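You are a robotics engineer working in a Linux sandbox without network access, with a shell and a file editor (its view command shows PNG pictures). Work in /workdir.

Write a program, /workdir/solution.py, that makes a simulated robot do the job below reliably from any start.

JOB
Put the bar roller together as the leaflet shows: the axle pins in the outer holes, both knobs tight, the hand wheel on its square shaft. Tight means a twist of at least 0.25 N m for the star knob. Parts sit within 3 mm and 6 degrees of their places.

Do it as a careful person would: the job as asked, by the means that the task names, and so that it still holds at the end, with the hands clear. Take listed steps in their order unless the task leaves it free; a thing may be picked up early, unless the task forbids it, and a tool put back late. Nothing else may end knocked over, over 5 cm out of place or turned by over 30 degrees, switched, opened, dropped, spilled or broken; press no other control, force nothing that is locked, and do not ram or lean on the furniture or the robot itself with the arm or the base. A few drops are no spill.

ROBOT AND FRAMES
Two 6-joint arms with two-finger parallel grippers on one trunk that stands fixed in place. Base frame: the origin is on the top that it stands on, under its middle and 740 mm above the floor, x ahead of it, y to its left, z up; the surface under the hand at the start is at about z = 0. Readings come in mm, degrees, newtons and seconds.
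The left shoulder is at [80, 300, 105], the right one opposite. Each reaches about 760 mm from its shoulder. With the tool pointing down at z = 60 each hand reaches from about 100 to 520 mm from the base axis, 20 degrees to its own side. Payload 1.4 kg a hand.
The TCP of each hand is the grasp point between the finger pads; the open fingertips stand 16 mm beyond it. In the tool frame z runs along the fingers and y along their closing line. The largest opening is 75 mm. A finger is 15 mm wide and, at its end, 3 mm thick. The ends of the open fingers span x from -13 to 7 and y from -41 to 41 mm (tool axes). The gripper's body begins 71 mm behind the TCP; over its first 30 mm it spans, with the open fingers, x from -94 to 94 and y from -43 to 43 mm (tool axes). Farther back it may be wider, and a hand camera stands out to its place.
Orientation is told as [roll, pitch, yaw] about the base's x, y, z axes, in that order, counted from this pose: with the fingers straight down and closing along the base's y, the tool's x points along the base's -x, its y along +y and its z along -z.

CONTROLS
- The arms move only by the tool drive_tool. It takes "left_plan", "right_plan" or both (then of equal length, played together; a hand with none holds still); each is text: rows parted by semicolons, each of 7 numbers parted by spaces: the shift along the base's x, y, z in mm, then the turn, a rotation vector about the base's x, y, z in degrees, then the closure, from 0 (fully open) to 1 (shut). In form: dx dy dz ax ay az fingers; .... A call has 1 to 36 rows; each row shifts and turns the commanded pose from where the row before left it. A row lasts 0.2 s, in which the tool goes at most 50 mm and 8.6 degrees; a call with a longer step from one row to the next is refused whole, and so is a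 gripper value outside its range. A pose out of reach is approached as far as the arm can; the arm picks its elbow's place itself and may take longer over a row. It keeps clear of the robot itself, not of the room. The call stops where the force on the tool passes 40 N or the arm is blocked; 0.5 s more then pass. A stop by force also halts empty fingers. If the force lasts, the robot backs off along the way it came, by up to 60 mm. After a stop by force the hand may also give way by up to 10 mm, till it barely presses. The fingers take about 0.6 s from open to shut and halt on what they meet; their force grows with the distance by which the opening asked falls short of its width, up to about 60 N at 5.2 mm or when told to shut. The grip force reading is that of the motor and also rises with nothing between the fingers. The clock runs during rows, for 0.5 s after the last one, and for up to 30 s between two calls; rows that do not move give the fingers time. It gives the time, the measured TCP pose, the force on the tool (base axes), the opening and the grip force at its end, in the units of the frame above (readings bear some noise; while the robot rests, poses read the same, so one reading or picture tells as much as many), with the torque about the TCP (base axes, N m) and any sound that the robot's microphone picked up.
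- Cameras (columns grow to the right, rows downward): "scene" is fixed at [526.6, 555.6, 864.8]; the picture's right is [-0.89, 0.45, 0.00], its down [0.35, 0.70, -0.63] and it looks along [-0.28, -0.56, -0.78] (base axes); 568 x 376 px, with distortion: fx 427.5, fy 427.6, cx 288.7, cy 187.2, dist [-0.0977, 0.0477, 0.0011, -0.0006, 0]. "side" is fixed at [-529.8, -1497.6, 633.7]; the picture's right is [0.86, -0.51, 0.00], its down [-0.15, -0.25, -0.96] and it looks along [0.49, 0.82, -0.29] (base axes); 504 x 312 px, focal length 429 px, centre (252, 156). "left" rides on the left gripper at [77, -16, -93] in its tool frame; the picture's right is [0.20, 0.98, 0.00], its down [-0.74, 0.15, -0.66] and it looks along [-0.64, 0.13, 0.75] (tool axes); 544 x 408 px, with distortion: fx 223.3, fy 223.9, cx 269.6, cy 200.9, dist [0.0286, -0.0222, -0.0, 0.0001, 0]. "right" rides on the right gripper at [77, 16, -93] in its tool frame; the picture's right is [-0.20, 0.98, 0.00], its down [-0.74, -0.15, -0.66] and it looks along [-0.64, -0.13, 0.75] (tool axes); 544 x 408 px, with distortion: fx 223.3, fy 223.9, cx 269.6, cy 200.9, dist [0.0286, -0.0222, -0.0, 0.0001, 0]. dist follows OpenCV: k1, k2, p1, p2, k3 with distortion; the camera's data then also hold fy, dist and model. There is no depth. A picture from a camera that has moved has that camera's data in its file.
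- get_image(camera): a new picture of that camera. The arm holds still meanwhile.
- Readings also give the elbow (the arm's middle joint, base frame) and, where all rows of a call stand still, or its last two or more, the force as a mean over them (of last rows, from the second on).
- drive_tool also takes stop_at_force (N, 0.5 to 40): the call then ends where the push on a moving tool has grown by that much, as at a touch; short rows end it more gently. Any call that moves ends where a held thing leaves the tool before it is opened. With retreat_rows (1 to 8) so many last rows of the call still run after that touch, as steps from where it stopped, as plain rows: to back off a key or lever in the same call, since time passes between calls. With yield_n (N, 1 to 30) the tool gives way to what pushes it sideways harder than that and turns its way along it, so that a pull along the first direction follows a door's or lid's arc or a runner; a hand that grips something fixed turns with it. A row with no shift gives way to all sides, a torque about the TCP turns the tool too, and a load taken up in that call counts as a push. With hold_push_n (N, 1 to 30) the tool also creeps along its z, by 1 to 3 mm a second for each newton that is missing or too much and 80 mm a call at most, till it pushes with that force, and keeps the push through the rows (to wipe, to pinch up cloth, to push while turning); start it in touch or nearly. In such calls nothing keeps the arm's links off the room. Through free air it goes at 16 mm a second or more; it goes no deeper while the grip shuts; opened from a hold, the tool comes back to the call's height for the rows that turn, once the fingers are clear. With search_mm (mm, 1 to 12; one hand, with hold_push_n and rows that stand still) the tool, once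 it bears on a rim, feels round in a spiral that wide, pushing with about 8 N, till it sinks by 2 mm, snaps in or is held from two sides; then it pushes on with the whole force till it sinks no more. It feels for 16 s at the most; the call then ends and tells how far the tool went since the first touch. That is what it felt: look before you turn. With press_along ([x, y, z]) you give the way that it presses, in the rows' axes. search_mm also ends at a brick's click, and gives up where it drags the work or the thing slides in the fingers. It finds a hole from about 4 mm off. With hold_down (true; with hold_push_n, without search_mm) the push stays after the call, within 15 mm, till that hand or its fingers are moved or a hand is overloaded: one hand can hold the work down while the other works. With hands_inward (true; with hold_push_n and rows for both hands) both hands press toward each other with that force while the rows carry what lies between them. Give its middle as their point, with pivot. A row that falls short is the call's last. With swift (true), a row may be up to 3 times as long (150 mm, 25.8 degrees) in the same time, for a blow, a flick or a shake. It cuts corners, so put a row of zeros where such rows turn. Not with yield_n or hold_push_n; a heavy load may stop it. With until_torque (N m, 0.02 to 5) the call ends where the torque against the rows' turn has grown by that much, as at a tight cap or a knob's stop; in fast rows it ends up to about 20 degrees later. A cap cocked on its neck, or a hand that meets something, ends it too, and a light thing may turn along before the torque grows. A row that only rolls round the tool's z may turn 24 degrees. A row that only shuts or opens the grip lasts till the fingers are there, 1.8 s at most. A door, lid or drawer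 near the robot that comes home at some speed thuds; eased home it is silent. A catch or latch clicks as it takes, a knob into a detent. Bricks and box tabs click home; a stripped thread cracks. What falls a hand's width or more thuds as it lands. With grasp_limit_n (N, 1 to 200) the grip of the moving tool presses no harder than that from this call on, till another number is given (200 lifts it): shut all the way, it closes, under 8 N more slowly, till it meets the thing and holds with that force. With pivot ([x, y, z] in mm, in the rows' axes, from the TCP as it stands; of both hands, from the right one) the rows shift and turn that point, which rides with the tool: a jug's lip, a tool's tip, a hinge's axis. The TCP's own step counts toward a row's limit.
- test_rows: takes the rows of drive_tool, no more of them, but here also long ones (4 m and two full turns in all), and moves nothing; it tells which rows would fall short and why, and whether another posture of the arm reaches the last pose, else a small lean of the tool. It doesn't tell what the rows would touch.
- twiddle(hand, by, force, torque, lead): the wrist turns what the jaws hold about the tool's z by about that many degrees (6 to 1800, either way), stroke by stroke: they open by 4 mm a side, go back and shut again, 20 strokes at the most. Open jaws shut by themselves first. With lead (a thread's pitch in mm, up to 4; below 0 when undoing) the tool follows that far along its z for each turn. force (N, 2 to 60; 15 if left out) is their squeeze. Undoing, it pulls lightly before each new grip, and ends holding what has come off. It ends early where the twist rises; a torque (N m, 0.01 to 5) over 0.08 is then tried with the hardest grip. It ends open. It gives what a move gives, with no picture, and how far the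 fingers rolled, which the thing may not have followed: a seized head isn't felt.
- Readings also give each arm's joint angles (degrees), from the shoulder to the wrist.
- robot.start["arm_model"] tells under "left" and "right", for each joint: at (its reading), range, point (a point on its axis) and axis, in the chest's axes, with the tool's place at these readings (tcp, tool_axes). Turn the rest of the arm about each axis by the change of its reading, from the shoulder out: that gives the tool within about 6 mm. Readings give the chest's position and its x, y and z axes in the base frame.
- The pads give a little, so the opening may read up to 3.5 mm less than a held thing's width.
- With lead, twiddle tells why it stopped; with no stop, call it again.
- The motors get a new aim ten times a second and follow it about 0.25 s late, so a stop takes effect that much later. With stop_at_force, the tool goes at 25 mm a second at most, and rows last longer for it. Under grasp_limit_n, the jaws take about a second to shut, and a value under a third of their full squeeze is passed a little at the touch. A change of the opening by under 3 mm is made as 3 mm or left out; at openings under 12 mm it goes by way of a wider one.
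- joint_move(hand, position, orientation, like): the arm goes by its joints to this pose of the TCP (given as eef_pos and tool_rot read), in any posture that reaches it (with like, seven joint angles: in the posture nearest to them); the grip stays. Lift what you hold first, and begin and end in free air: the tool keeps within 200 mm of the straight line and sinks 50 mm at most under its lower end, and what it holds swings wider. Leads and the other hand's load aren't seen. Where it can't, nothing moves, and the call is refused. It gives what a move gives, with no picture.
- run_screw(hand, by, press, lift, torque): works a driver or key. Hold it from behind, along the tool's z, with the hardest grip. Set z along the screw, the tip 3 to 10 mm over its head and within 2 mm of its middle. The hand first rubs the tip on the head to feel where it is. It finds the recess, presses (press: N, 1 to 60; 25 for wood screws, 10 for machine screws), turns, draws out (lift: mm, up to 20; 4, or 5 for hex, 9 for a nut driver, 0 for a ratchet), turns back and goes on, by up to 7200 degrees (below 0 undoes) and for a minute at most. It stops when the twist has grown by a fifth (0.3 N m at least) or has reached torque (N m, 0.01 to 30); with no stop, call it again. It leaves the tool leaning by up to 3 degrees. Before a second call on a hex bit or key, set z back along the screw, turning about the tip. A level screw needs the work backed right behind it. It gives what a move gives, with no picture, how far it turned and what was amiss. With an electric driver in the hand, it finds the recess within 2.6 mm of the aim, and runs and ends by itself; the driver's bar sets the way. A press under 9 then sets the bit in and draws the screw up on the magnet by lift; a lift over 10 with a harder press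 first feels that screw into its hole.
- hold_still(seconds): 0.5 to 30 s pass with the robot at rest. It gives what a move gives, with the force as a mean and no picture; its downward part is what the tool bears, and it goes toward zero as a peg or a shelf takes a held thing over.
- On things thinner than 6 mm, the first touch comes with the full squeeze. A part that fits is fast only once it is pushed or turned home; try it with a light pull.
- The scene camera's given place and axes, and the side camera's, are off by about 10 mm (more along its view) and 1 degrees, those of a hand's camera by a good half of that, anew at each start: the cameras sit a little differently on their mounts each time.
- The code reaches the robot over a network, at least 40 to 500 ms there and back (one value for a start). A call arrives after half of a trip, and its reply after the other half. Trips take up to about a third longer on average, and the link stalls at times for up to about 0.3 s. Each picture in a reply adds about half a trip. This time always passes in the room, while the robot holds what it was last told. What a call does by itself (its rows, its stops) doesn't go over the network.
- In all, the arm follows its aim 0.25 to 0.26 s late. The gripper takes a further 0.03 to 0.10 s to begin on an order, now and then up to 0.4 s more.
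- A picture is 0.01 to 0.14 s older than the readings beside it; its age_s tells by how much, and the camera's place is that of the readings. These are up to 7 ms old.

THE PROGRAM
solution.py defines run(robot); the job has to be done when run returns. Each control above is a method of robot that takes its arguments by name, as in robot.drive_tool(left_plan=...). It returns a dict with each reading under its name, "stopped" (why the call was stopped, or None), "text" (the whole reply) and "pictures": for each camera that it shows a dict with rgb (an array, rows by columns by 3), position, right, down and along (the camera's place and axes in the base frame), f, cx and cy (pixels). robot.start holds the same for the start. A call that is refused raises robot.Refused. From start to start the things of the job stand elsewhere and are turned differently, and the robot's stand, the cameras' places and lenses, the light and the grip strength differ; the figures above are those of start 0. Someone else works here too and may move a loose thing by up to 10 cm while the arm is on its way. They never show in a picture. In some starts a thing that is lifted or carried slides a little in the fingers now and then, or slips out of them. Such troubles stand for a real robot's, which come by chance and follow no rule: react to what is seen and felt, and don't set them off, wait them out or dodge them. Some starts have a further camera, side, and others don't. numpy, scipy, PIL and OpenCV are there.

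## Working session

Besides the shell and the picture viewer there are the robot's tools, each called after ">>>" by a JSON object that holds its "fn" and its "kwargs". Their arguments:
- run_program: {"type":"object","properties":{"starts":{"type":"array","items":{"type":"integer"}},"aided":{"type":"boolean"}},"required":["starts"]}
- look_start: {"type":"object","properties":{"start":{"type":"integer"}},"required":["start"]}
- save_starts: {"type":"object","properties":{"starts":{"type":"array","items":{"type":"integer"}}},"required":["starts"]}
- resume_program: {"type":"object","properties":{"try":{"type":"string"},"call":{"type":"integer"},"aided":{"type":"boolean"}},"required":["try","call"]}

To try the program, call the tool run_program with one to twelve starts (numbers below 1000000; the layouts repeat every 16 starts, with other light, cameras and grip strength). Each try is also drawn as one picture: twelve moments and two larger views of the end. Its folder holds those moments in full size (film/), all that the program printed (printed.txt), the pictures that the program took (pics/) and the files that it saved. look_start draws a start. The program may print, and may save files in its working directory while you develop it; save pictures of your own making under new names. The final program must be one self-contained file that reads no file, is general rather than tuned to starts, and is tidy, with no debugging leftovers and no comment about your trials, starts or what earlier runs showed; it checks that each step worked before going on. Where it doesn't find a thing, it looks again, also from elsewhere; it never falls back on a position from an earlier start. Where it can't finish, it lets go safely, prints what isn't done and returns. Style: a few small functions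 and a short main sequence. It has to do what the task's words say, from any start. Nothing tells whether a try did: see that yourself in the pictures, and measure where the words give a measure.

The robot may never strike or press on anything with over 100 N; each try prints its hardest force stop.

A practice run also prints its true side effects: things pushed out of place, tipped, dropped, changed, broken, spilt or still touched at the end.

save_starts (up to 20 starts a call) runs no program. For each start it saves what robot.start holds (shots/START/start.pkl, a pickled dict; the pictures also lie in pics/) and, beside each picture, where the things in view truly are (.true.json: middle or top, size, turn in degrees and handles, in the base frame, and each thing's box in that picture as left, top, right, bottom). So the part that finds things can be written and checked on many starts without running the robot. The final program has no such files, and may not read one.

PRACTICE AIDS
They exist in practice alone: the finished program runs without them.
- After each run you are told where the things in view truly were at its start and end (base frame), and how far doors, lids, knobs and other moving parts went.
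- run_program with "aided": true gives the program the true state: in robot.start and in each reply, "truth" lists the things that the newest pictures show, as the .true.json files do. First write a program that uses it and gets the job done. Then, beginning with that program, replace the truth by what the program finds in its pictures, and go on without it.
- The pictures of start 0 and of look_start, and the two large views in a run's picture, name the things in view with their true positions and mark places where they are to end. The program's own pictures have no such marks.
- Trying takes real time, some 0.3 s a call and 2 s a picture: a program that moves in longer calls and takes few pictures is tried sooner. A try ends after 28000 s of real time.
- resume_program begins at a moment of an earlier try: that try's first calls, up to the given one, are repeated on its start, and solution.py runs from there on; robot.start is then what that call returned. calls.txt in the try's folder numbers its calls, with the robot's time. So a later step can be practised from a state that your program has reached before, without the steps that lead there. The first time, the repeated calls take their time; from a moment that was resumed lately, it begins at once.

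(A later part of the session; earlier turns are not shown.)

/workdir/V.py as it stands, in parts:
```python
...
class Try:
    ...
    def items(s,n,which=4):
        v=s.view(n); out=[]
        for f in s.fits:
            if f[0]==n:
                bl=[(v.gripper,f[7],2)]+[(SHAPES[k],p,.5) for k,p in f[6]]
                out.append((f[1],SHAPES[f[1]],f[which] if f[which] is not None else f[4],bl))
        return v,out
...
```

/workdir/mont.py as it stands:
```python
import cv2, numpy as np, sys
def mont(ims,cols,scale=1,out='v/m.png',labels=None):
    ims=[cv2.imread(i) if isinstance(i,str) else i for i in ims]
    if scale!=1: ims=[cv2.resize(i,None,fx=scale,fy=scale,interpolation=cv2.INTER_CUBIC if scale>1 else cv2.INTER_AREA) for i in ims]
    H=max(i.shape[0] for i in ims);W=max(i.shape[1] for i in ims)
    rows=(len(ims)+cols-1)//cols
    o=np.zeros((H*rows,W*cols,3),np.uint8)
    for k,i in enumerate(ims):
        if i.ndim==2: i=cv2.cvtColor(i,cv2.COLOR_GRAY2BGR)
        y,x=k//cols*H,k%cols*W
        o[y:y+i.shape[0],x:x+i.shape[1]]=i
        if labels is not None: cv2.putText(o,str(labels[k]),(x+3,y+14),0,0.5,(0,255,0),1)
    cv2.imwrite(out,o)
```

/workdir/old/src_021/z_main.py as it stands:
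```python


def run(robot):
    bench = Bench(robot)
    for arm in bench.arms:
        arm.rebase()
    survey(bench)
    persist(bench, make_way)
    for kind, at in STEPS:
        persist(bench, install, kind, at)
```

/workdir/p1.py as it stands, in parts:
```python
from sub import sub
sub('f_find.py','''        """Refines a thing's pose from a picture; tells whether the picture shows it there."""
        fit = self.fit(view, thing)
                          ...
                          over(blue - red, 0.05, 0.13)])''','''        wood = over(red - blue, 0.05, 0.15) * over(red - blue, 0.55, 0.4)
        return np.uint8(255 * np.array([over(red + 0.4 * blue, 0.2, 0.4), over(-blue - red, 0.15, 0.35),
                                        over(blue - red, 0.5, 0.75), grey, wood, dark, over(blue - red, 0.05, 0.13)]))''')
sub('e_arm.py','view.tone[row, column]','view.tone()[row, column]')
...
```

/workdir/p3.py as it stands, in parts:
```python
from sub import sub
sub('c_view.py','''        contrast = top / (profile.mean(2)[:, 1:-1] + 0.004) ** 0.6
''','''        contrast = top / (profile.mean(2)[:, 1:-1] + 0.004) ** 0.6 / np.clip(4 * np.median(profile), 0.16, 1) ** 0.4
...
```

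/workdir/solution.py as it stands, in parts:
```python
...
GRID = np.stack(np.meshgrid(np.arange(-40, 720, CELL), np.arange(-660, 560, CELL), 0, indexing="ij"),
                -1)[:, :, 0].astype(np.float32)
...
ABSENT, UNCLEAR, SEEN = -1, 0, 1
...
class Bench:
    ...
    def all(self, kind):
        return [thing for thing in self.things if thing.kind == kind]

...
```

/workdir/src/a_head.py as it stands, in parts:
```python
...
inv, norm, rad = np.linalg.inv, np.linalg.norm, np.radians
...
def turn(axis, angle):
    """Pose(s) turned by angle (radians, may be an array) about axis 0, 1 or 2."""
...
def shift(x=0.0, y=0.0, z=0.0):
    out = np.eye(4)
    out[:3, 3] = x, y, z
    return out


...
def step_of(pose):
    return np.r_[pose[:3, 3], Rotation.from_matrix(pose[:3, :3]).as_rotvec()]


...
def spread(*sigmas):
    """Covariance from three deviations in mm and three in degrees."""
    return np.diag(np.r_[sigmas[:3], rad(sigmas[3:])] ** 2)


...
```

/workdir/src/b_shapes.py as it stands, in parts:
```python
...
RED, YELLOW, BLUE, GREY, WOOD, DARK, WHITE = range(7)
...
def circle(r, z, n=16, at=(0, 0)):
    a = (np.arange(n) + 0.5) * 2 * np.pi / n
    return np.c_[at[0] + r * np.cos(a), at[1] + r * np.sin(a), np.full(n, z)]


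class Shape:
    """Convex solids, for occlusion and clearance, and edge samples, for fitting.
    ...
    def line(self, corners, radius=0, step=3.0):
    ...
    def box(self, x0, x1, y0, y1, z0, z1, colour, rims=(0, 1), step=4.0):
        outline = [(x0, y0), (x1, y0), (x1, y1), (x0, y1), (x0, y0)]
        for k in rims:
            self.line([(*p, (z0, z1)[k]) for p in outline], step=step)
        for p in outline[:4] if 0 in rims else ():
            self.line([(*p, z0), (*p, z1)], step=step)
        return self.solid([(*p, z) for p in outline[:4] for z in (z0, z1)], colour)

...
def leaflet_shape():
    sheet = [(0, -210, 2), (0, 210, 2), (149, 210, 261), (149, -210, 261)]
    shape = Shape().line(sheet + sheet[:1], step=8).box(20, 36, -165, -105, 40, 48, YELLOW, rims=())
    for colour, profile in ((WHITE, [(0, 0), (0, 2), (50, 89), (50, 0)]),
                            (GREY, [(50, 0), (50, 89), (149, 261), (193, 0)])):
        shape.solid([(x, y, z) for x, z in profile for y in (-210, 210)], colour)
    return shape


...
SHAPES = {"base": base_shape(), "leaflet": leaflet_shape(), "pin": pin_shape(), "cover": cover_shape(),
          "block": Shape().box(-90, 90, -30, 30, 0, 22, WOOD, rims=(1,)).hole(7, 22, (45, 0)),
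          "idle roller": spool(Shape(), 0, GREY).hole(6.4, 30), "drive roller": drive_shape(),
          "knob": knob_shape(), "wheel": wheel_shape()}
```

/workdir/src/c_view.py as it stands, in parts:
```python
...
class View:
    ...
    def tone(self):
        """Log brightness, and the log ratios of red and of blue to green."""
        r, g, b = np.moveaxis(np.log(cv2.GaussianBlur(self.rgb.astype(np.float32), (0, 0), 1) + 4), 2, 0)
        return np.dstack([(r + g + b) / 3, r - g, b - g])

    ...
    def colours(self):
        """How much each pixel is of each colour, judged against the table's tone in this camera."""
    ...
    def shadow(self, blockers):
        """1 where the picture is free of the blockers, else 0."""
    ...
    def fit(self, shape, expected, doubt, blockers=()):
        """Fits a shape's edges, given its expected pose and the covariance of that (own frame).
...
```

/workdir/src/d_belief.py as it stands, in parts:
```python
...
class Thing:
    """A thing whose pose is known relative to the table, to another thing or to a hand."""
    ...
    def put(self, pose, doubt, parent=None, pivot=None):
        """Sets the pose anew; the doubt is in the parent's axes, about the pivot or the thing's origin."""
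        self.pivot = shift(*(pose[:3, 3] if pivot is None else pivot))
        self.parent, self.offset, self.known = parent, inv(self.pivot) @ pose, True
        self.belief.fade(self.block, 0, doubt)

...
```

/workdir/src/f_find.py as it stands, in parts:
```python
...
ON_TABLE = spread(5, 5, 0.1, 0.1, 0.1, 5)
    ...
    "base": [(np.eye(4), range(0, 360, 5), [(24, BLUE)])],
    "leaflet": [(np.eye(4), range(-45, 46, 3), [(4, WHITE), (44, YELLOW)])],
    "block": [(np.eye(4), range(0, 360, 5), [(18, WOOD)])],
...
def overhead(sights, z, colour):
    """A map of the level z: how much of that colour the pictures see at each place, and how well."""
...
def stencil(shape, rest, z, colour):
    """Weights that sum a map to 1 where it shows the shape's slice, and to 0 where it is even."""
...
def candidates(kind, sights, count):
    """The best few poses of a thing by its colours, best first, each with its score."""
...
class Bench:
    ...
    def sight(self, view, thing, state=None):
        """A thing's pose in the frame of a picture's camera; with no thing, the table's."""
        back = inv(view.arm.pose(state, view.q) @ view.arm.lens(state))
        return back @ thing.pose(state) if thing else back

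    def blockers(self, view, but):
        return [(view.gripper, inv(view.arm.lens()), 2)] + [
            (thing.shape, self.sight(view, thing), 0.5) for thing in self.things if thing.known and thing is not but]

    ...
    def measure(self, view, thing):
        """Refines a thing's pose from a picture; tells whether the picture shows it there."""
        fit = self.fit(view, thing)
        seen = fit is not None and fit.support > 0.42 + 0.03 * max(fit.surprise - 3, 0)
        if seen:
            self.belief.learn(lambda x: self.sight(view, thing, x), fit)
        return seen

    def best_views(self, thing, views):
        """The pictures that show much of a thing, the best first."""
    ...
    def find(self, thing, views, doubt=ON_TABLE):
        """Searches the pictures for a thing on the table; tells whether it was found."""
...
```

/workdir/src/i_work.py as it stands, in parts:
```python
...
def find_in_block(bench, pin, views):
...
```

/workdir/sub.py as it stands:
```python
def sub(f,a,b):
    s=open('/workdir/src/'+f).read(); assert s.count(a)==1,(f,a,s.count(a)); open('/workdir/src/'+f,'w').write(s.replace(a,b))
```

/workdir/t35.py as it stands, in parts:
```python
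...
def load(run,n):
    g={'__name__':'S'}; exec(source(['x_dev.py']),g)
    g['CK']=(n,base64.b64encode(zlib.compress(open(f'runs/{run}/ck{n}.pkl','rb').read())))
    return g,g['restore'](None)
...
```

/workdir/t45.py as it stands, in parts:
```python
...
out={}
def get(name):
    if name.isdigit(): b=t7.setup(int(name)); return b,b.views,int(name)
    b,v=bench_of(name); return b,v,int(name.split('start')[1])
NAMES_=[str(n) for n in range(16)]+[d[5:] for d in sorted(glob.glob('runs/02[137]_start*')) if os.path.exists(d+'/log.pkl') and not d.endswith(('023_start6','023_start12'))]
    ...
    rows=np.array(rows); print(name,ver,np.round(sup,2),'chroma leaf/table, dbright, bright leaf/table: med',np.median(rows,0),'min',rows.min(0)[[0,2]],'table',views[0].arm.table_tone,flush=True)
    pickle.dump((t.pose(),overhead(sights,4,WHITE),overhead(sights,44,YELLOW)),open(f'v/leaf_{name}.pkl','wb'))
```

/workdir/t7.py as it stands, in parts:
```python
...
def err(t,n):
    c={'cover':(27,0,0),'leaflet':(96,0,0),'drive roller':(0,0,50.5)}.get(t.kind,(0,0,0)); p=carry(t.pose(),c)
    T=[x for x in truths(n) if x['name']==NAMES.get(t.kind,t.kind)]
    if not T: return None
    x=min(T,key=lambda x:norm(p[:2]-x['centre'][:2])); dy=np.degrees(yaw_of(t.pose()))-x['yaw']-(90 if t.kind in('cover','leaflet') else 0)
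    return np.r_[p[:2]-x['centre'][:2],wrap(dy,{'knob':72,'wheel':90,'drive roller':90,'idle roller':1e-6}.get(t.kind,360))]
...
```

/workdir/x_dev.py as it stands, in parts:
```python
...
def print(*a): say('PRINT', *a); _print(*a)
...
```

```bash
cd /workdir && cat src/i_work.py src/z_main.py
```

```text
# ---------------------------------------------------------------- looking

SURVEY = rad([(-7, -1, 82, 79, 88, 39), (-11, -11, 82, 79, 84, 80), (1, -19, 99, 81, 85, 77),
              (19, -11, 82, 79, 84, 80), (25, -11, 86, 80, 90, 0), (53, -13, 92, 81, 93, -37),
              (59, -19, 99, 81, 95, -77), (38, 0, 80, 77, 93, -82), (-5, -12, 88, 80, 90, -75)])
SEATED = spread(0.4, 0.4, 1, 0.5, 1, 3)
HELD, SLID = spread(0.7, 0.6, 1, 0.7, 1, 2), spread(1.5, 0.6, 1.5, 0.7, 2.5, 2)
IN_BLOCK = [shift(x, 0, 5) for x in (-20, -65)]


def confirmed(bench, thing, views):
    """Whether the pictures show a thing where it is thought to be."""
    verdicts = [bench.measure(view, thing) for view in bench.best_views(thing, views)[:4]]
    return SEEN in verdicts and sum(verdicts) >= 0


def find_in_block(bench, pin, views):
    block, = bench.all("block")
    for place in IN_BLOCK:
        if block.known and not any(other.known and norm((other.pose() - block.pose() @ place)[:3, 3]) < 10
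                                   for other in bench.all("pin")):
            pin.put(place, spread(0.7, 0.7, 0.3, 1, 1, 1), block)
            pin.known = confirmed(bench, pin, views)
            if pin.known:
                break
    return pin.known


def survey(bench):
    """Looks over the whole table with both hands, and finds whatever is not where it was known to be."""
    views, bench.surveys = [], bench.surveys + 1
    for arm in bench.arms:
        for q in SURVEY + (bench.surveys > 1) * rad([6, 0, 0, 0, 0, 15]) * dice.uniform(-1, 1, SURVEY.shape):
            arm.drive([q], rest=1)
            views.append(arm.look())
        arm.drive([PARK], rest=1)
        arm.learn_camera(views[-len(SURVEY):])
    if not bench.base.known and not bench.find(bench.base, views, spread(20, 20, 0.3, 0.1, 0.1, 5)):
        raise Trouble("the machine's base is not to be seen")
    for thing in bench.things[1:]:
        thing.known = thing.known and (thing.parent is not None or confirmed(bench, thing, views))
    for thing in bench.things[1:]:
        if not thing.known and not (thing.kind == "pin" and find_in_block(bench, thing, views)):
            bench.find(thing, views)


def evidence(bench, view, part, *place):
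    """Puts a part at a place, and tells how much the picture speaks for that."""
    part.put(*place)
    fit = bench.fit(view, part)
    return (fit.support - 0.4) * fit.count - fit.surprise ** 2 / 4 if fit else -99


def measure_load(bench, view, arm):
    """Measures the held part, allowing for its having slid or swung in the fingers; tells whether it is seen."""
    part, down, in_hand = arm.load, -arm.pose()[2, :3] * [1, 0, 1], (arm, (0, 0, 0))
    for swings in ([0], range(-30, 31, 6)):
        holds = [shift(*(drop * down)) @ turn(1, rad(swing)) @ arm.hold for drop in range(-4, 21, 4) for swing in swings]
        scores = [evidence(bench, view, part, hold, SLID, *in_hand) for hold in holds]
        if max(scores) > max(evidence(bench, view, part, arm.hold, HELD, *in_hand), 5) + 5:
            part.put(holds[np.argmax(scores)], SLID, *in_hand)
            if bench.measure(view, part) == SEEN:
                arm.hold = inv(arm.pose()) @ part.pose()
                return SEEN
        part.put(arm.hold, HELD, *in_hand)
        verdict = bench.measure(view, part)
        if verdict == SEEN:
            break
    return verdict


def review(bench, arm, part):
    """Takes a picture, and measures the machine and the part in it; tells whether the part was seen."""
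    view = arm.look()
    for thing in bench.things:
        if thing.parent is bench.base:
            bench.belief.fade(thing.block, 0.9, SEATED)
        if thing is not part and thing.known and (bench.base in (thing, thing.parent) or thing is part.parent):
            bench.measure(view, thing)
    return measure_load(bench, view, arm) if part is arm.load else bench.measure(view, part)


def check(bench, arm, part):
    """Like review, but raises Trouble if two pictures show that the part is not there."""
    if review(bench, arm, part) == ABSENT and review(bench, arm, part) != SEEN:
        if part is not arm.load:
            part.lose()
        raise Trouble(f"the {part.kind} is not where it should be")


def measure_square(bench):
    """Looks closely at the drive roller's square, and returns its turn on the base."""
    roller, = bench.all("drive roller")
    seat = shift(*DRIVE_HOLE, JOBS[roller.kind].height)
    tools = bench.base.pose() @ seat @ shift(z=125) @ turn(2, rad(ROUND)) @ turn(1, -rad(15)) @ DOWN
    costs = [strain(Room(bench, arm), tools, 5, 75) for arm in bench.arms]
    k, n = np.unravel_index(np.argmin(costs), np.shape(costs))
    arm = bench.arms[k]
    arm.grip(60)
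    travel(bench, arm, arm.joints(tools[n]))
    review(bench, arm, roller)
    view, poses = arm.look(), seat @ turn(2, rad(range(0, 90, 6)))
    scores = [evidence(bench, view, roller, pose, SEATED, bench.base) for pose in poses]
    roller.put(poses[np.argmax(scores)], SEATED, bench.base)
    bench.measure(view, roller)
    park(bench, arm)
    return yaw_of(inv(bench.base.pose()) @ roller.pose())


# ---------------------------------------------------------------- handling parts

TWIST = 0.5


def take_hold(arm, part):
    job = JOBS[part.kind]
    arm.grip(0)
    if abs(arm.opening - job.width + 1) > 5:
        raise Trouble(f"the fingers missed the {part.kind}")
    held = inv(arm.pose()) @ part.pose()
    held = turn(0, np.arctan(held[1, 2] / held[2, 2]) if part.kind == "knob" else 0) @ held
    arm.load, arm.hold, arm.width = part, shift(y=-carry(held, job.point)[1]) @ held, arm.opening
    part.put(arm.hold, HELD, arm, (0, 0, 0))


def release(arm, seat, parent, spare=RELEASE):
    """Opens the hand over a seat, which is given in the parent's frame."""
    part = arm.load
    turned = yaw_of(inv(parent.pose() @ seat if parent else seat) @ part.pose())
    part.put(seat @ turn(2, turned), SEATED if parent else ON_TABLE / 4, parent)
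    arm.load, arm.sag = None, np.zeros(6)
    arm.drive([arm.q])
    arm.grip(JOBS[part.kind].width + spare)


def pick(bench, plan):
    part, arm = plan.part, plan.arm
    arm.task = part
    grasp = lambda rise: shift(z=rise) @ part.pose() @ plan.grasp
    rise = rise_over(part, part.pose(), plan.grasp, plan.stroke if part.parent is bench.base else 0)
    arm.grip(JOBS[part.kind].width + SPARE)
    travel(bench, arm, arm.joints(grasp(rise)))
    if not part.parent:
        part.put(part.pose(), ON_TABLE / 2)
    for height in (rise, 0, 0):
        check(bench, arm, part)
        arm.settle(grasp(height), within=0.6 + height / 20)
    take_hold(arm, part)
    review(bench, arm, part)
    arm.back_off()
    check(bench, arm, part)


def height_over(bench, part, seat):
    return (inv(bench.base.pose()) @ part.pose() - seat)[2, 3]


def set_in(bench, arm, seat, stroke, slack):
    """Lowers the held part to within slack of its seat step by step; where it meets a rim, lifts it and aims anew."""
    part, look = arm.load, check if stroke else review
    height = lambda: height_over(bench, part, seat)
    tool = lambda rise: aside @ bench.base.pose() @ shift(z=rise) @ seat @ inv(part.pose()) @ arm.pose()
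    foot = lambda: carry(inv(arm.pose()), part.pose()[:3, 3])
    aside, misses = np.eye(4), 0
    travel(bench, arm, arm.joints(tool(rise_over(part, seat, inv(arm.hold), stroke))))
    for rise in (10, 3, 3):
        look(bench, arm, part)
        arm.settle(tool(stroke + rise), foot())
    while height() > 1:
        before = height()
        arm.glide(tool(max(before - 7, -4)), speed=3, learn=False)
        look(bench, arm, part)
        if before - height() < 1.5:
            if height() < slack:
                break
            misses += 1
            if misses > 16:
                raise Trouble(f"the {part.kind} does not go in")
            aside = shift(*(0.8 * max(misses - 2, 0) ** 0.5 * carry(turn(2, 2.4 * misses), X)))
            rise = height() + 4
            arm.glide(tool(rise), learn=False)
            look(bench, arm, part)
            arm.settle(tool(rise), foot())


def knob_pose(bench, knob, seat, angle, rise=0):
    """The seat's pose at the knob's present height, turned clockwise by so many degrees."""
    return bench.base.pose() @ seat @ shift(z=height_over(bench, knob, seat) + rise) @ turn(2, -rad(angle))


def start_thread(bench, arm, seat, stroke):
    """Sets the held knob on its stud and turns it until a light pull no longer lifts it."""
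    knob = arm.load
    for _ in range(4):
        set_in(bench, arm, seat, stroke, stroke + 2.5)
        arm.glide(knob_pose(bench, knob, seat, SWEEP, -2) @ inv(arm.hold), learn=False)
        before = height_over(bench, knob, seat)
        arm.glide(knob_pose(bench, knob, seat, SWEEP, 7) @ inv(arm.hold), learn=False)
        if height_over(bench, knob, seat) - before < 3:
            return seat @ shift(z=before)
    raise Trouble("the knob does not catch its thread")


def tighten(bench, knob, seats):
    """Turns a knob down stroke by stroke, until the twist holds it still on the cover."""
    plan = first_permitted(ways(knob, picks(rooms_of(bench, knob), knob, knob.pose()), seats, JOBS[knob.kind].stroke))
    if not plan:
        raise Trouble("the knob cannot be reached")
    arm, seat = plan.arm, inv(bench.base.pose()) @ plan.seat
    tool = lambda angle, rise=0: knob_pose(bench, knob, seat, angle, rise) @ plan.grasp
    arm.task = knob
    arm.grip(JOBS[knob.kind].width + SPARE)
    travel(bench, arm, arm.joints(tool(0, 35)))
    check(bench, arm, knob)
    arm.settle(tool(0, 35), within=2)
    for _ in range(30):
        arm.glide(tool(0), learn=False)
        review(bench, arm, knob)
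        arm.settle(tool(0), within=1.2)
        take_hold(arm, knob)
        before = arm.pose()
        stopped = arm.glide(tool(SWEEP), learn=False, until_torque=TWIST)
        turned, height = abs(yaw_of(arm.pose() @ inv(before))), height_over(bench, knob, seat)
        release(arm, seat @ shift(z=height), bench.base, SPARE)
        if stopped and turned < rad(15) and height < 3:
            return park(bench, arm)
    raise Trouble("the knob does not get tight")


def put_down(bench, arm, seat, stroke):
    """Sets the held part into a seat on the machine or, with no stroke, on a spot of the table."""
    part, place = arm.load, inv(bench.base.pose()) @ seat
    if not stroke:
        set_in(bench, arm, place, 0, 30)
        release(arm, seat, None)
    else:
        if part.kind == "knob":
            place = start_thread(bench, arm, place, stroke)
        else:
            set_in(bench, arm, place, stroke, 2.5)
        release(arm, place, bench.base)
    review(bench, arm, part)
    arm.back_off()
    check(bench, arm, part)
    park(bench, arm)


def move(bench, plan):
    pick(bench, plan)
    put_down(bench, plan.arm, plan.seat, plan.stroke)


def look_below(bench, arm, part):
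    """Looks whether a part that was lost over the machine has sunk straight down on it."""
    last, loose = inv(bench.base.pose()) @ part.pose(), spread(2, 2, 1.5, 2, 2, 4)
    if bench.base.shape.holds(last[:3, 3] * [1, 1, 0] + 5 * Z, 0):
        view, upright = arm.look(), shift(*last[:2, 3]) @ turn(2, yaw_of(last))
        poses = [shift(z=z) @ upright for z in np.arange(JOBS[part.kind].height, max(last[2, 3], 95) + 6, 3)]
        scores = [evidence(bench, view, part, pose, loose, bench.base) for pose in poses]
        part.put(poses[np.argmax(scores)], loose, bench.base)
        if max(scores) < 10 or bench.measure(view, part) != SEEN:
            part.lose()


def stand_down(bench):
    """Frees both hands safely and parks the arms."""
    for arm in bench.arms:
        part = arm.load
        if arm.task:
            arm.mishaps.append(arm.goal)
            if not arm.task.known:
                look_below(bench, arm, arm.task)
        if part and part.home:
            release(arm, inv(bench.base.pose()) @ part.pose(), bench.base, SPARE)
        elif part:
            arm.back_off()
            room, grasp = Room(bench, arm), inv(arm.hold)
            spots = free_spots(room, part, part.kind in ("pin", "drive roller"))
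            spots = (spots[:60, None] @ turn(2, rad(JOBS[part.kind].turns))).reshape(-1, 4, 4)
            put_down(bench, arm, spots[strain(room, spots @ grasp, 50, JOBS[part.kind].width + RELEASE).argmin()], 0)
        elif 2 < arm.opening and arm.closure == 1:
            arm.grip(arm.opening + RELEASE)
        park(bench, arm)


# ---------------------------------------------------------------- the job

STEPS = [*(("pin", at) for at in PIN_HOLES), *(("idle roller", at) for at in PIN_HOLES), ("drive roller", DRIVE_HOLE),
         ("cover", (0, 0)), *(("knob", at) for at in (*STUDS, STUDS[0])), ("wheel", DRIVE_HOLE)]


def seats_of(bench, kind, at, yaw=0):
    return bench.base.pose() @ shift(*at, JOBS[kind].height) @ turn(2, yaw + rad(JOBS[kind].turns))


def make_way(bench):
    """Finds the things, and moves aside any knob that the half-built machine would shut in."""
    if not bench.surveys:
        for arm in bench.arms:
            arm.rebase()
        survey(bench)
    to_come = [(SHAPES[kind], seats_of(bench, kind, at)[0]) for kind, at in STEPS[:6]]
    for knob in bench.all("knob"):
        if knob.known:
            seats = min((seats_of(bench, "knob", at) for at in STUDS), key=lambda s: norm((s[0] - knob.pose())[:3, 3]))
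            plan = choose(bench, [knob], seats, to_come)
            if plan and not plan.stroke:
                move(bench, plan)
    return True


def install(bench, kind, at):
    """Does the next move towards having a part in its place; tells whether it is there."""
    job, parts = JOBS[kind], [part for part in bench.all(kind) if part.known]
    for part in parts:
        off = (inv(seats_of(bench, kind, at)[0]) @ part.pose())[:3, 3]
        if part.parent is bench.base and norm(off[:2]) < 3 and off[2] < 3 + job.stroke * (kind == "knob"):
            part.home = True
            if kind == "knob":
                tighten(bench, part, seats_of(bench, kind, at))
            return True
    loose = [part for part in parts if not part.home]
    if not loose:
        raise Trouble(f"no {kind} is to be seen")
    plan = choose(bench, loose, seats_of(bench, kind, at, measure_square(bench) if kind == "wheel" else 0))
    if not plan:
        raise Trouble(f"the {kind} cannot be reached")
    move(bench, plan)
    return False


def persist(bench, step, *arguments):
    """Repeats a step until it reports success, taking a new look at the table after each mishap."""
    shaken = False
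    for _ in range(12):
        try:
            if shaken:
                stand_down(bench)
                survey(bench)
                shaken = False
            if step(bench, *arguments):
                return
        except Trouble as trouble:
            print(trouble)
            shaken = True
    raise Trouble("it keeps going wrong")


def let_go(bench):
    """Leaves the hands empty and clear; with no way to a free spot, sets a held part down where it is."""
    with suppress(Trouble):
        return stand_down(bench)
    for arm in bench.arms:
        if arm.load:
            with suppress(Trouble):
                arm.glide(shift(z=-arm.load.pose()[2, 3]) @ arm.pose(), learn=False, stop_at_force=15)
            arm.load = None
            arm.grip(arm.opening + RELEASE)
        with suppress(Trouble):
            arm.back_off()


def run(robot):
    bench, to_do = Bench(robot), list(STEPS)
    try:
        persist(bench, make_way)
        while to_do:
            persist(bench, install, *to_do[0])
            to_do.pop(0)
        print("The bar roller is put together.")
    except Trouble as trouble:
        print(f"Giving up, as {trouble}. Not done:", ", ".join(kind for kind, _ in to_do))
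        let_go(bench)
```

```bash
cd /workdir && cat S.py | head -30; cat build.py; cat sub.py; cat t7.py; ls v/leaf_* | wc -l
```

```text
import glob as _g, pickle
for _f in sorted(_g.glob('/workdir/src/*.py')): exec(compile(open(_f).read(),_f,'exec'))
from mont import mont
np.set_printoptions(precision=2,suppress=True,linewidth=170)
def show(view,items,scale=3,pad=25,crop=True,gam=1):
    im=cv2.resize(view.rgb[:,:,::-1],None,fx=scale,fy=scale,interpolation=cv2.INTER_CUBIC); allq=[]
    if gam!=1: im=(255*(im/255.)**gam).astype(np.uint8)
    for k,it in enumerate(items):
        shape,pose=it[:2]; bl=it[2] if len(it)>2 else ()
        m=view.edge_marks(shape,pose,bl,3)
        if m is None: continue
        allq.append(m[1])
        for u in m[1]: cv2.circle(im,tuple(np.int32(np.rint((u+.5)*scale-.5))),1 if scale>2 else 0,[(0,255,0),(255,0,255),(0,255,255),(255,255,0)][k%4],-1)
    if crop and allq:
        q=np.vstack(allq); lo=np.clip(q.min(0)*scale-pad,0,None).astype(int); hi=(q.max(0)*scale+pad).astype(int); im=im[lo[1]:hi[1],lo[0]:hi[0]]
    return im
def readpose(rd,h):
    T=shift(*rd[h+'_eef_pos']); T[:3,:3]=Rotation.from_euler('xyz',rd[h+'_tool_rot'],degrees=True).as_matrix()@DOWN[:3,:3]; return T
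def survey(n): return pickle.load(open(f'/workdir/runs/00{7 if n<8 else 8}_start{n}/log.pkl','rb'))
def truths(n):
    import json
    T={}
    for f in _g.glob(f'/workdir/shots/{n%16}/pics/*.true.json'):
        for t in json.load(open(f))['things']: T[(t['name'],tuple(t['centre']))]=t
    return [t for k,t in sorted(T.items())]
def show(view,items,scale=3,pad=25,crop=True,gam=1):
    im=cv2.resize(view.rgb[:,:,::-1],None,fx=scale,fy=scale,interpolation=cv2.INTER_CUBIC); allq=[]
    if gam!=1: im=(255*(im/255.)**gam).astype(np.uint8)
    for k,it in enumerate(items):
        m=view.samples(it[0],it[1],it[2] if len(it)>2 else ())[1]
import glob,sys
def source(extra=()):
    return ''.join(open(f).read() for f in sorted(glob.glob('/workdir/src/*.py')))+''.join('\n'+open(f).read() for f in extra)
if __name__=='__main__':
    open('/workdir/solution.py','w').write(source(sys.argv[1:]).rstrip()+'\n')
def sub(f,a,b):
    s=open('/workdir/src/'+f).read(); assert s.count(a)==1,(f,a,s.count(a)); open('/workdir/src/'+f,'w').write(s.replace(a,b))
from S import *
import time,sys,os
class R: pass
NAMES={'wheel':'hand wheel','cover':'cover plate','block':'axle block','knob':'star knob','pin':'axle pin'}
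def setup(n):
    s,L=survey(n); r=R(); r.start=s; b=Bench(r)
    for a in b.arms:
        V=[a.view(l['pic']) for l in L if l['h']==a.hand]; a.learn_camera(V); b.views=getattr(b,'views',[])+V
    return b
def fmt(p): return '(%.0f,%.0f,%.0f°%s)'%(p[0,3],p[1,3],np.degrees(yaw_of(p)),' L' if lean_of(p)>45 else '')
def err(t,n):
    c={'cover':(27,0,0),'leaflet':(96,0,0),'drive roller':(0,0,50.5)}.get(t.kind,(0,0,0)); p=carry(t.pose(),c)
    T=[x for x in truths(n) if x['name']==NAMES.get(t.kind,t.kind)]
    if not T: return None
    x=min(T,key=lambda x:norm(p[:2]-x['centre'][:2])); dy=np.degrees(yaw_of(t.pose()))-x['yaw']-(90 if t.kind in('cover','leaflet') else 0)
    return np.r_[p[:2]-x['centre'][:2],wrap(dy,{'knob':72,'wheel':90,'drive roller':90,'idle roller':1e-6}.get(t.kind,360))]
if __name__=='__main__':
    for n in map(int,sys.argv[1:]):
        t0=time.time(); b=setup(n); out=[]
        for t in b.things[:int(os.environ.get('N',10))]:
            ok=b.find(t,b.views,spread(20,20,.3,.1,.1,5) if t is b.base else ON_TABLE); e=err(t,n)

            out.append(f"{t.kind[:2]}{'' if ok else '!!'}"+('' if e is None else '(%.0f,%.0f,%.0f)'%tuple(e)))
        print(n,' '.join(out),*[(b.belief.mean[a.foot_error]*D6)[3:5] for a in b.arms if hasattr(a,'foot_error')],'%.0fs'%(time.time()-t0),flush=True)
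36
```

```bash
cd /workdir && cat > t46.py <<'EOF'
from t45 import *
over = lambda value, low, high: np.clip((value - low) / (high - low), 0, 1)
for name in NAMES_[int(sys.argv[1])::2]:
    b,views,n=get(name); b.find(b.base,views,spread(20,20,.3,.1,.1,5)); t=b.things[1]
    sights=[(v,np.float32(b.sight(v,None)),v.shadow(b.blockers(v,t))) for v in views]
    true=pickle.load(open(f'v/leaf_{name}.pkl','rb'))[0]
    maps={}
    for key,f in dict(c=lambda br,ch:over(ch,.05,.13),cb=lambda br,ch:over(ch,.05,.13)*over(br,-.15,.1),b=lambda br,ch:over(br,-.15,.15),cb2=lambda br,ch:over(ch,.02,.1)*over(br,-.1,.15),s=lambda br,ch:over(br+3*ch,.15,.45)).items():
        for v in views:
            br,red,blue=np.moveaxis(v.tone()-v.arm.table_tone,2,0); v.colours[WHITE]=np.uint8(255*f(br,blue-red))
        maps[key]=np.float16(overhead(sights,4,WHITE))
    pickle.dump((true,maps),open(f'v/leafm_{name}.pkl','wb')); print(name,end=' ',flush=True)
EOF
(python3 t46.py 0 > o1 2>&1 &) ; python3 t46.py 1 > o2 2>&1; sleep 5; cat o1 o2
```

```text
0 2 4 6 8 10 12 14 021_start1 021_start5 023_start0 023_start10 023_start2 023_start4 023_start8 027_start20 027_start24 027_start30 1 3 5 7 9 11 13 15 021_start13 021_start8 023_start1 023_start11 023_start3 023_start7 023_start9 027_start22 027_start28 027_start31 
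```

```bash
cd /workdir && cat > t47.py <<'EOF'
from t45 import *
shape=SHAPES['leaflet']; W=stencil(shape,np.eye(4),4,WHITE); size=len(W)
def cands(level,W,count=5):
    found=[]
    for yaw in range(-45,46,3):
        spin = cv2.getRotationMatrix2D((size // 2, size // 2), yaw, 1)
        score=cv2.filter2D(level,-1,cv2.warpAffine(W,spin,(size,size)))
        for _ in range(count):
            _, best, _, (j, i) = cv2.minMaxLoc(score)
            found.append((best, shift(*GRID[i, j]) @ turn(2, rad(yaw)))); cv2.circle(score, (j, i), 12, 0, -1)
    kept = []
    for score, pose in sorted(found, key=lambda f: -f[0]):
        if all(norm(step_of(inv(other) @ pose) * [1, 1, 1, 20, 20, 20]) > 30 for _, other in kept): kept.append((score, pose))
    return kept[:count]
if __name__=='__main__':
  for name in NAMES_:
    true,maps=pickle.load(open(f'v/leafm_{name}.pkl','rb')); out=[]
    for k,m in maps.items():
        c=cands(np.float32(m),W); e=step_of(inv(true)@c[0][1])
        out.append('%s %.2f(%3.0f,%4.0f,%3.0f)'%(k,c[0][0],e[0],e[1],np.degrees(e[5])))
    print('%-12s'%name,' '.join(out))
EOF
python3 t47.py
```

```text
0            c 0.76( -5,   1,  0) cb 0.63( -2,   4,  0) b 0.60( -2,   1,  0) cb2 0.62( -2,   1,  0) s 0.82( -2,   1,  0)
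1            c 0.72(210,-519, -0) cb 0.54(224,-594, -0) b 0.52(227,-601, -0) cb2 0.52(229,-601, -0) s 0.73(  2,  -4, -0)
2            c 0.76( -8,   6, -1) cb 0.66( -8,   6, -1) b 0.60( -6,   6, -1) cb2 0.63( -8,   6, -1) s 0.77( -6,   6, -1)
3            c 0.70( -8,   1, -0) cb 0.63( -8,   1, -0) b 0.55( -6,   1, -0) cb2 0.62( -8,   1, -0) s 0.74( -6,   1, -0)
4            c 0.78( -4,  -4, -0) cb 0.65(217,-535, -3) b 0.61(214,-577, -3) cb2 0.63(214,-577, -3) s 0.80( -1,  -6, -0)
5            c 0.81( -4,  -1,  1) cb 0.63( -5,   1,  1) b 0.60( -3,  26,  1) cb2 0.61( -5,  49, -2) s 0.79( -4,  -1,  1)
6            c 0.61( -1,   3,  0) cb 0.62(  2,   3,  0) b 0.60(  2,   3,  0) cb2 0.61(  2,   3,  0) s 0.80(  2,   3,  0)
7            c 0.52(-22,  20, -5) cb 0.47( -2,  54,  1) b 0.46( -2,  54,  1) cb2 0.45( -2,  54,  1) s 0.71( -1,   4,  1)
8            c 0.71( -7,  -3,  1) cb 0.63( -5,  -6,  1) b 0.57( -5,  -3,  1) cb2 0.60( -5,  -6,  1) s 0.77( -5,  -3,  1)
9            c 0.67( -6,  -7,  1) cb 0.59( -1,  -7,  1) b 0.57( -1,  -7,  1) cb2 0.58( -1,  -7,  1) s 0.80( -1,  -7,  1)
10           c 0.68( -1,   4, -1) cb 0.50( -1,   4, -1) b 0.42(  1,   4, -1) cb2 0.47(  1,   4, -1) s 0.70(  1,   4, -1)
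11           c 0.45(-278,-393,-32) cb 0.51(  1,   1,  1) b 0.50(  1,   1,  1) cb2 0.49(  1,   3,  1) s 0.71(  1,   1,  1)
12           c 0.73( -7,   3, -0) cb 0.54( -4,   4, -0) b 0.46( -4,  49, -0) cb2 0.51( -4,   4, -0) s 0.74( -4,   4, -0)
13           c 0.81( -4,  -0,  2) cb 0.64( -4,  -0,  2) b 0.55( -2,  -0,  2) cb2 0.62( -4,  -0,  2) s 0.81( -4,  -0,  2)
14           c 0.82( -7,   2, -1) cb 0.70( -7,   2, -1) b 0.63( -5,   2, -1) cb2 0.68( -5,   2, -1) s 0.84( -5,   2, -1)
15           c 0.71( -6,  -1,  2) cb 0.63( -6,   1, -1) b 0.61( -4,  -1,  2) cb2 0.61( -4,  -1,  2) s 0.81( -4,  -1,  2)
021_start1   c 0.72(212,-520, -1) cb 0.51( -1,  -5, -1) b 0.45(227,-513, -4) cb2 0.48( -1,  -5, -1) s 0.71( -1,  -3, -1)
021_start13  c 0.81( -4,  -0,  2) cb 0.65( -4,  -0,  2) b 0.57( -2,  -0,  2) cb2 0.63( -4,  -0,  2) s 0.81( -2,  -0,  2)
021_start5   c 0.80( -5,  -1,  1) cb 0.64( -5,  29, -2) b 0.60( -3,  24,  1) cb2 0.62( -3,  57, -2) s 0.79( -2,  -3,  1)
021_start8   c 0.74( -5,  -3,  1) cb 0.64( -8,  -1, -2) b 0.59( -5,  -3,  1) cb2 0.61( -5,  -6,  1) s 0.79( -5,  -3,  1)
023_start0   c 0.73( -3,   2,  0) cb 0.62( -1,   2,  0) b 0.58( -1,   2,  0) cb2 0.60( -1,   2,  0) s 0.78( -1,   2,  0)
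023_start1   c 0.71(210,-517, -1) cb 0.51( -1,  -5, -1) b 0.46(  2,  -5, -1) cb2 0.48(  2,  -5, -1) s 0.72(  2,  -5, -1)
023_start10  c 0.68( -3,   3, -2) cb 0.51( -1,   3, -2) b 0.39(  2,   3, -2) cb2 0.46( -1,   3, -2) s 0.67(  2,   3, -2)
023_start11  c 0.45(-280,-395,-32) cb 0.51(  1,   1,  1) b 0.50(  1,   3,  1) cb2 0.49(  1,   3,  1) s 0.71(  1,   1,  1)
023_start2   c 0.75( -6,   3, -1) cb 0.63( -6,   6, -1) b 0.59( -3,   6, -1) cb2 0.61( -6,   6, -1) s 0.76( -6,   6, -1)
023_start3   c 0.71( -6,  -0, -0) cb 0.64( -6,  -0, -0) b 0.57( -3,  -0, -0) cb2 0.62( -6,  -0, -0) s 0.75( -6,  -0, -0)
023_start4   c 0.79( -3,  -3, -0) cb 0.65( -4,  -6, -0) b 0.58( -2,  27, -0) cb2 0.62( -4,  -6, -0) s 0.79( -1,  -6, -0)
023_start7   c 0.53(-22,  21, -5) cb 0.47( -2,  53,  1) b 0.45( -2,  50,  1) cb2 0.45( -2,  53,  1) s 0.72( -1,   3,  1)
023_start8   c 0.73( -5,  -4,  1) cb 0.65( -8,  -1, -2) b 0.59( -5,  -4,  1) cb2 0.61( -8,  -1, -2) s 0.79( -5,  -4,  1)
023_start9   c 0.67( -7,  -1, -2) cb 0.60( -4,  -1, -2) b 0.58( -4,  -1, -2) cb2 0.58( -4,  -1, -2) s 0.79( -4,  -6,  1)
027_start20  c 0.67( -2,   1, -0) cb 0.64(224,-529, -3) b 0.58(220,-559, -3) cb2 0.62(224,-544, -3) s 0.78( -2,  -4, -0)
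027_start22  c 0.82( -1,   1,  0) cb 0.70( -3,   1,  0) b 0.62( -1,   3,  0) cb2 0.68( -3,   1,  0) s 0.82( -1,   1,  0)
027_start24  c 0.59( -7,   1, -2) cb 0.52( -4, 111,  1) b 0.45(  1,  81, -2) cb2 0.50( -3, 131,  1) s 0.70( -2,   1, -2)
027_start28  c 0.50(315,-659,  9) cb 0.51(  3,   6, -0) b 0.50(  3,   6, -0) cb2 0.50(  3,   6, -0) s 0.74(  3,   3, -0)
027_start30  c 0.80( -6,   2, -1) cb 0.66( -6,   2, -1) b 0.64( -6,   2, -1) cb2 0.68( -6,   2, -1) s 0.84( -6,   2, -1)
027_start31  c 0.81( -6,  -0,  1) cb 0.65( -4,  -0,  1) b 0.62( -4,  -0,  1) cb2 0.63( -4,  -0,  1) s 0.82( -4,  -0,  1)
```

```bash
cd /workdir && python3 - <<'EOF'
from sub import sub
sub('c_view.py','''        return np.uint8(255 * np.array([over(red + 0.4 * blue, 0.2, 0.4), over(-blue - red, 0.15, 0.35),
                                        over(blue - red, 0.5, 0.75), grey, wood, dark, over(blue - red, 0.05, 0.13)]))''','''        white = over(bright + 3 * (blue - red), 0.15, 0.45)
        return np.uint8(255 * np.array([over(red + 0.4 * blue, 0.2, 0.4), over(-blue - red, 0.15, 0.35),
                                        over(blue - red, 0.5, 0.75), grey, wood, dark, white]))''')
sub('f_find.py','[(4, WHITE), (44, YELLOW)]','[(4, WHITE)]')
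sub('b_shapes.py','Shape().line(sheet + sheet[:1], step=8).box(20, 36, -165, -105, 40, 48, YELLOW, rims=())','Shape().line(sheet + sheet[:1], step=8)')
EOF
cat > t48.py <<'EOF'
from t45 import *
import t7
def find(self, thing, views, doubt=ON_TABLE):
    thing.known, ranking = False, []
    sights = [(v, np.float32(self.sight(v, None)), v.shadow(self.blockers(v, thing))) for v in views]
    for score, pose in candidates(thing.kind, sights, 5):
        thing.put(pose, doubt)
        fits = [self.fit(view, thing) for view in self.best_views(thing, views)[:3]]
        ranking.append((score, np.mean([fit.support if fit else 0 for fit in fits] or [0]), pose))
    score, support, pose = max(ranking, key=lambda r: r[0] + r[1])
    thing.put(pose, doubt)
    ver=[self.measure(view, thing) for view in self.best_views(thing, views)[:12]]
    thing.known = SEEN in ver
    return score,support,ver
R_=[]
for name in NAMES_[int(sys.argv[1])::2]:
    b,views,n=get(name); out=[]
    for t in b.things[:10]:
        sc,su,ver=find(b,t,views,spread(20,20,.3,.1,.1,5) if t is b.base else ON_TABLE); e=t7.err(t,n)
        R_.append((name,t.kind,True,sc,su,ver,None if e is None else norm(e[:2])))
    for p in b.things[10:]: find_in_block(b,p,views)
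    for kind in ('leaflet','wheel','cover','block','drive roller','knob','idle roller','pin'):
        t=Thing(b.belief,kind); m,c=b.belief.mean.copy(),b.belief.cov.copy()
        sc,su,ver=find(b,t,views); R_.append((name,kind,False,sc,su,ver,None)); b.belief.mean,b.belief.cov=m,c
    pickle.dump(R_,open(f'v/findstat{sys.argv[1]}.pkl','wb'))
EOF
(python3 t48.py 0 > o1 2>&1 &) ; timeout 570 python3 t48.py 1 > o2 2>&1; cat o1 o2
```

```text
(no output)
```

```bash
cd /workdir && sleep 120; cat > t49.py <<'EOF'
import pickle,numpy as np
R=sum((pickle.load(open(f'v/findstat{k}.pkl','rb')) for k in (0,1)),[])
print(len({r[0] for r in R}))
for kind in ('base','leaflet','wheel','cover','block','drive roller','knob','idle roller','pin'):
    for real in (True,False):
        X=[r for r in R if r[1]==kind and r[2]==real]
        if not X: continue
        a=np.array([(r[3],r[4],r[5].count(1),np.mean(r[5][:4] or [0])) for r in X])
        print('%-13s'%kind,real,'score %.2f-%.2f support %.2f-%.2f sum %.2f-%.2f seen %d-%d ver4 %.2f-%.2f'%(a[:,0].min(),a[:,0].max(),a[:,1].min(),a[:,1].max(),a[:,:2].sum(1).min(),a[:,:2].sum(1).max(),a[:,2].min(),a[:,2].max(),a[:,3].min(),a[:,3].max()),'maxerr %.0f'%max(r[6] or 0 for r in X) if real else 'accepted %d/%d'%((a[:,2]>0).sum(),len(a)))
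EOF
python3 t49.py; pgrep -fa t48
```

```text
22
base          True score 0.27-0.56 support 0.78-0.90 sum 1.12-1.45 seen 10-12 ver4 1.00-1.00 maxerr 0
leaflet       True score 0.67-0.84 support 0.93-0.99 sum 1.64-1.83 seen 12-12 ver4 1.00-1.00 maxerr 21
leaflet       False score 0.25-0.71 support 0.18-0.55 sum 0.51-1.26 seen 0-7 ver4 -1.00-1.00 accepted 7/22
wheel         True score 0.61-0.86 support 0.68-0.84 sum 1.38-1.66 seen 6-12 ver4 1.00-1.00 maxerr 24
wheel         False score 0.01-0.08 support 0.77-0.96 sum 0.80-0.98 seen 6-12 ver4 1.00-1.00 accepted 22/22
cover         True score 0.74-0.87 support 0.89-0.98 sum 1.62-1.84 seen 5-10 ver4 1.00-1.00 maxerr 22
cover         False score 0.30-0.38 support 0.22-0.34 sum 0.54-0.65 seen 0-3 ver4 -1.00-0.00 accepted 14/22
block         True score 0.61-0.80 support 0.84-0.97 sum 1.52-1.75 seen 7-12 ver4 1.00-1.00 maxerr 16
block         False score 0.31-0.39 support 0.20-0.43 sum 0.53-0.79 seen 0-6 ver4 -1.00-0.25 accepted 17/22
drive roller  True score 0.42-0.70 support 0.62-0.79 sum 1.14-1.35 seen 4-9 ver4 1.00-1.00 maxerr 16
drive roller  False score 0.23-0.30 support 0.19-0.38 sum 0.44-0.65 seen 0-1 ver4 -1.00-0.00 accepted 8/22
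knob          True score 0.77-0.94 support 0.81-0.95 sum 1.64-1.87 seen 3-11 ver4 1.00-1.00 maxerr 19
knob          False score 0.00-0.03 support 0.44-0.92 sum 0.46-0.93 seen 2-10 ver4 0.00-1.00 accepted 22/22
idle roller   True score 0.60-0.89 support 0.68-0.86 sum 1.34-1.67 seen 4-12 ver4 1.00-1.00 maxerr 19
idle roller   False score 0.47-0.59 support 0.21-0.48 sum 0.69-1.08 seen 0-3 ver4 -1.00-1.00 accepted 7/22
pin           False score 0.49-0.59 support 0.45-0.61 sum 1.02-1.13 seen 3-8 ver4 0.50-1.00 accepted 22/22
```

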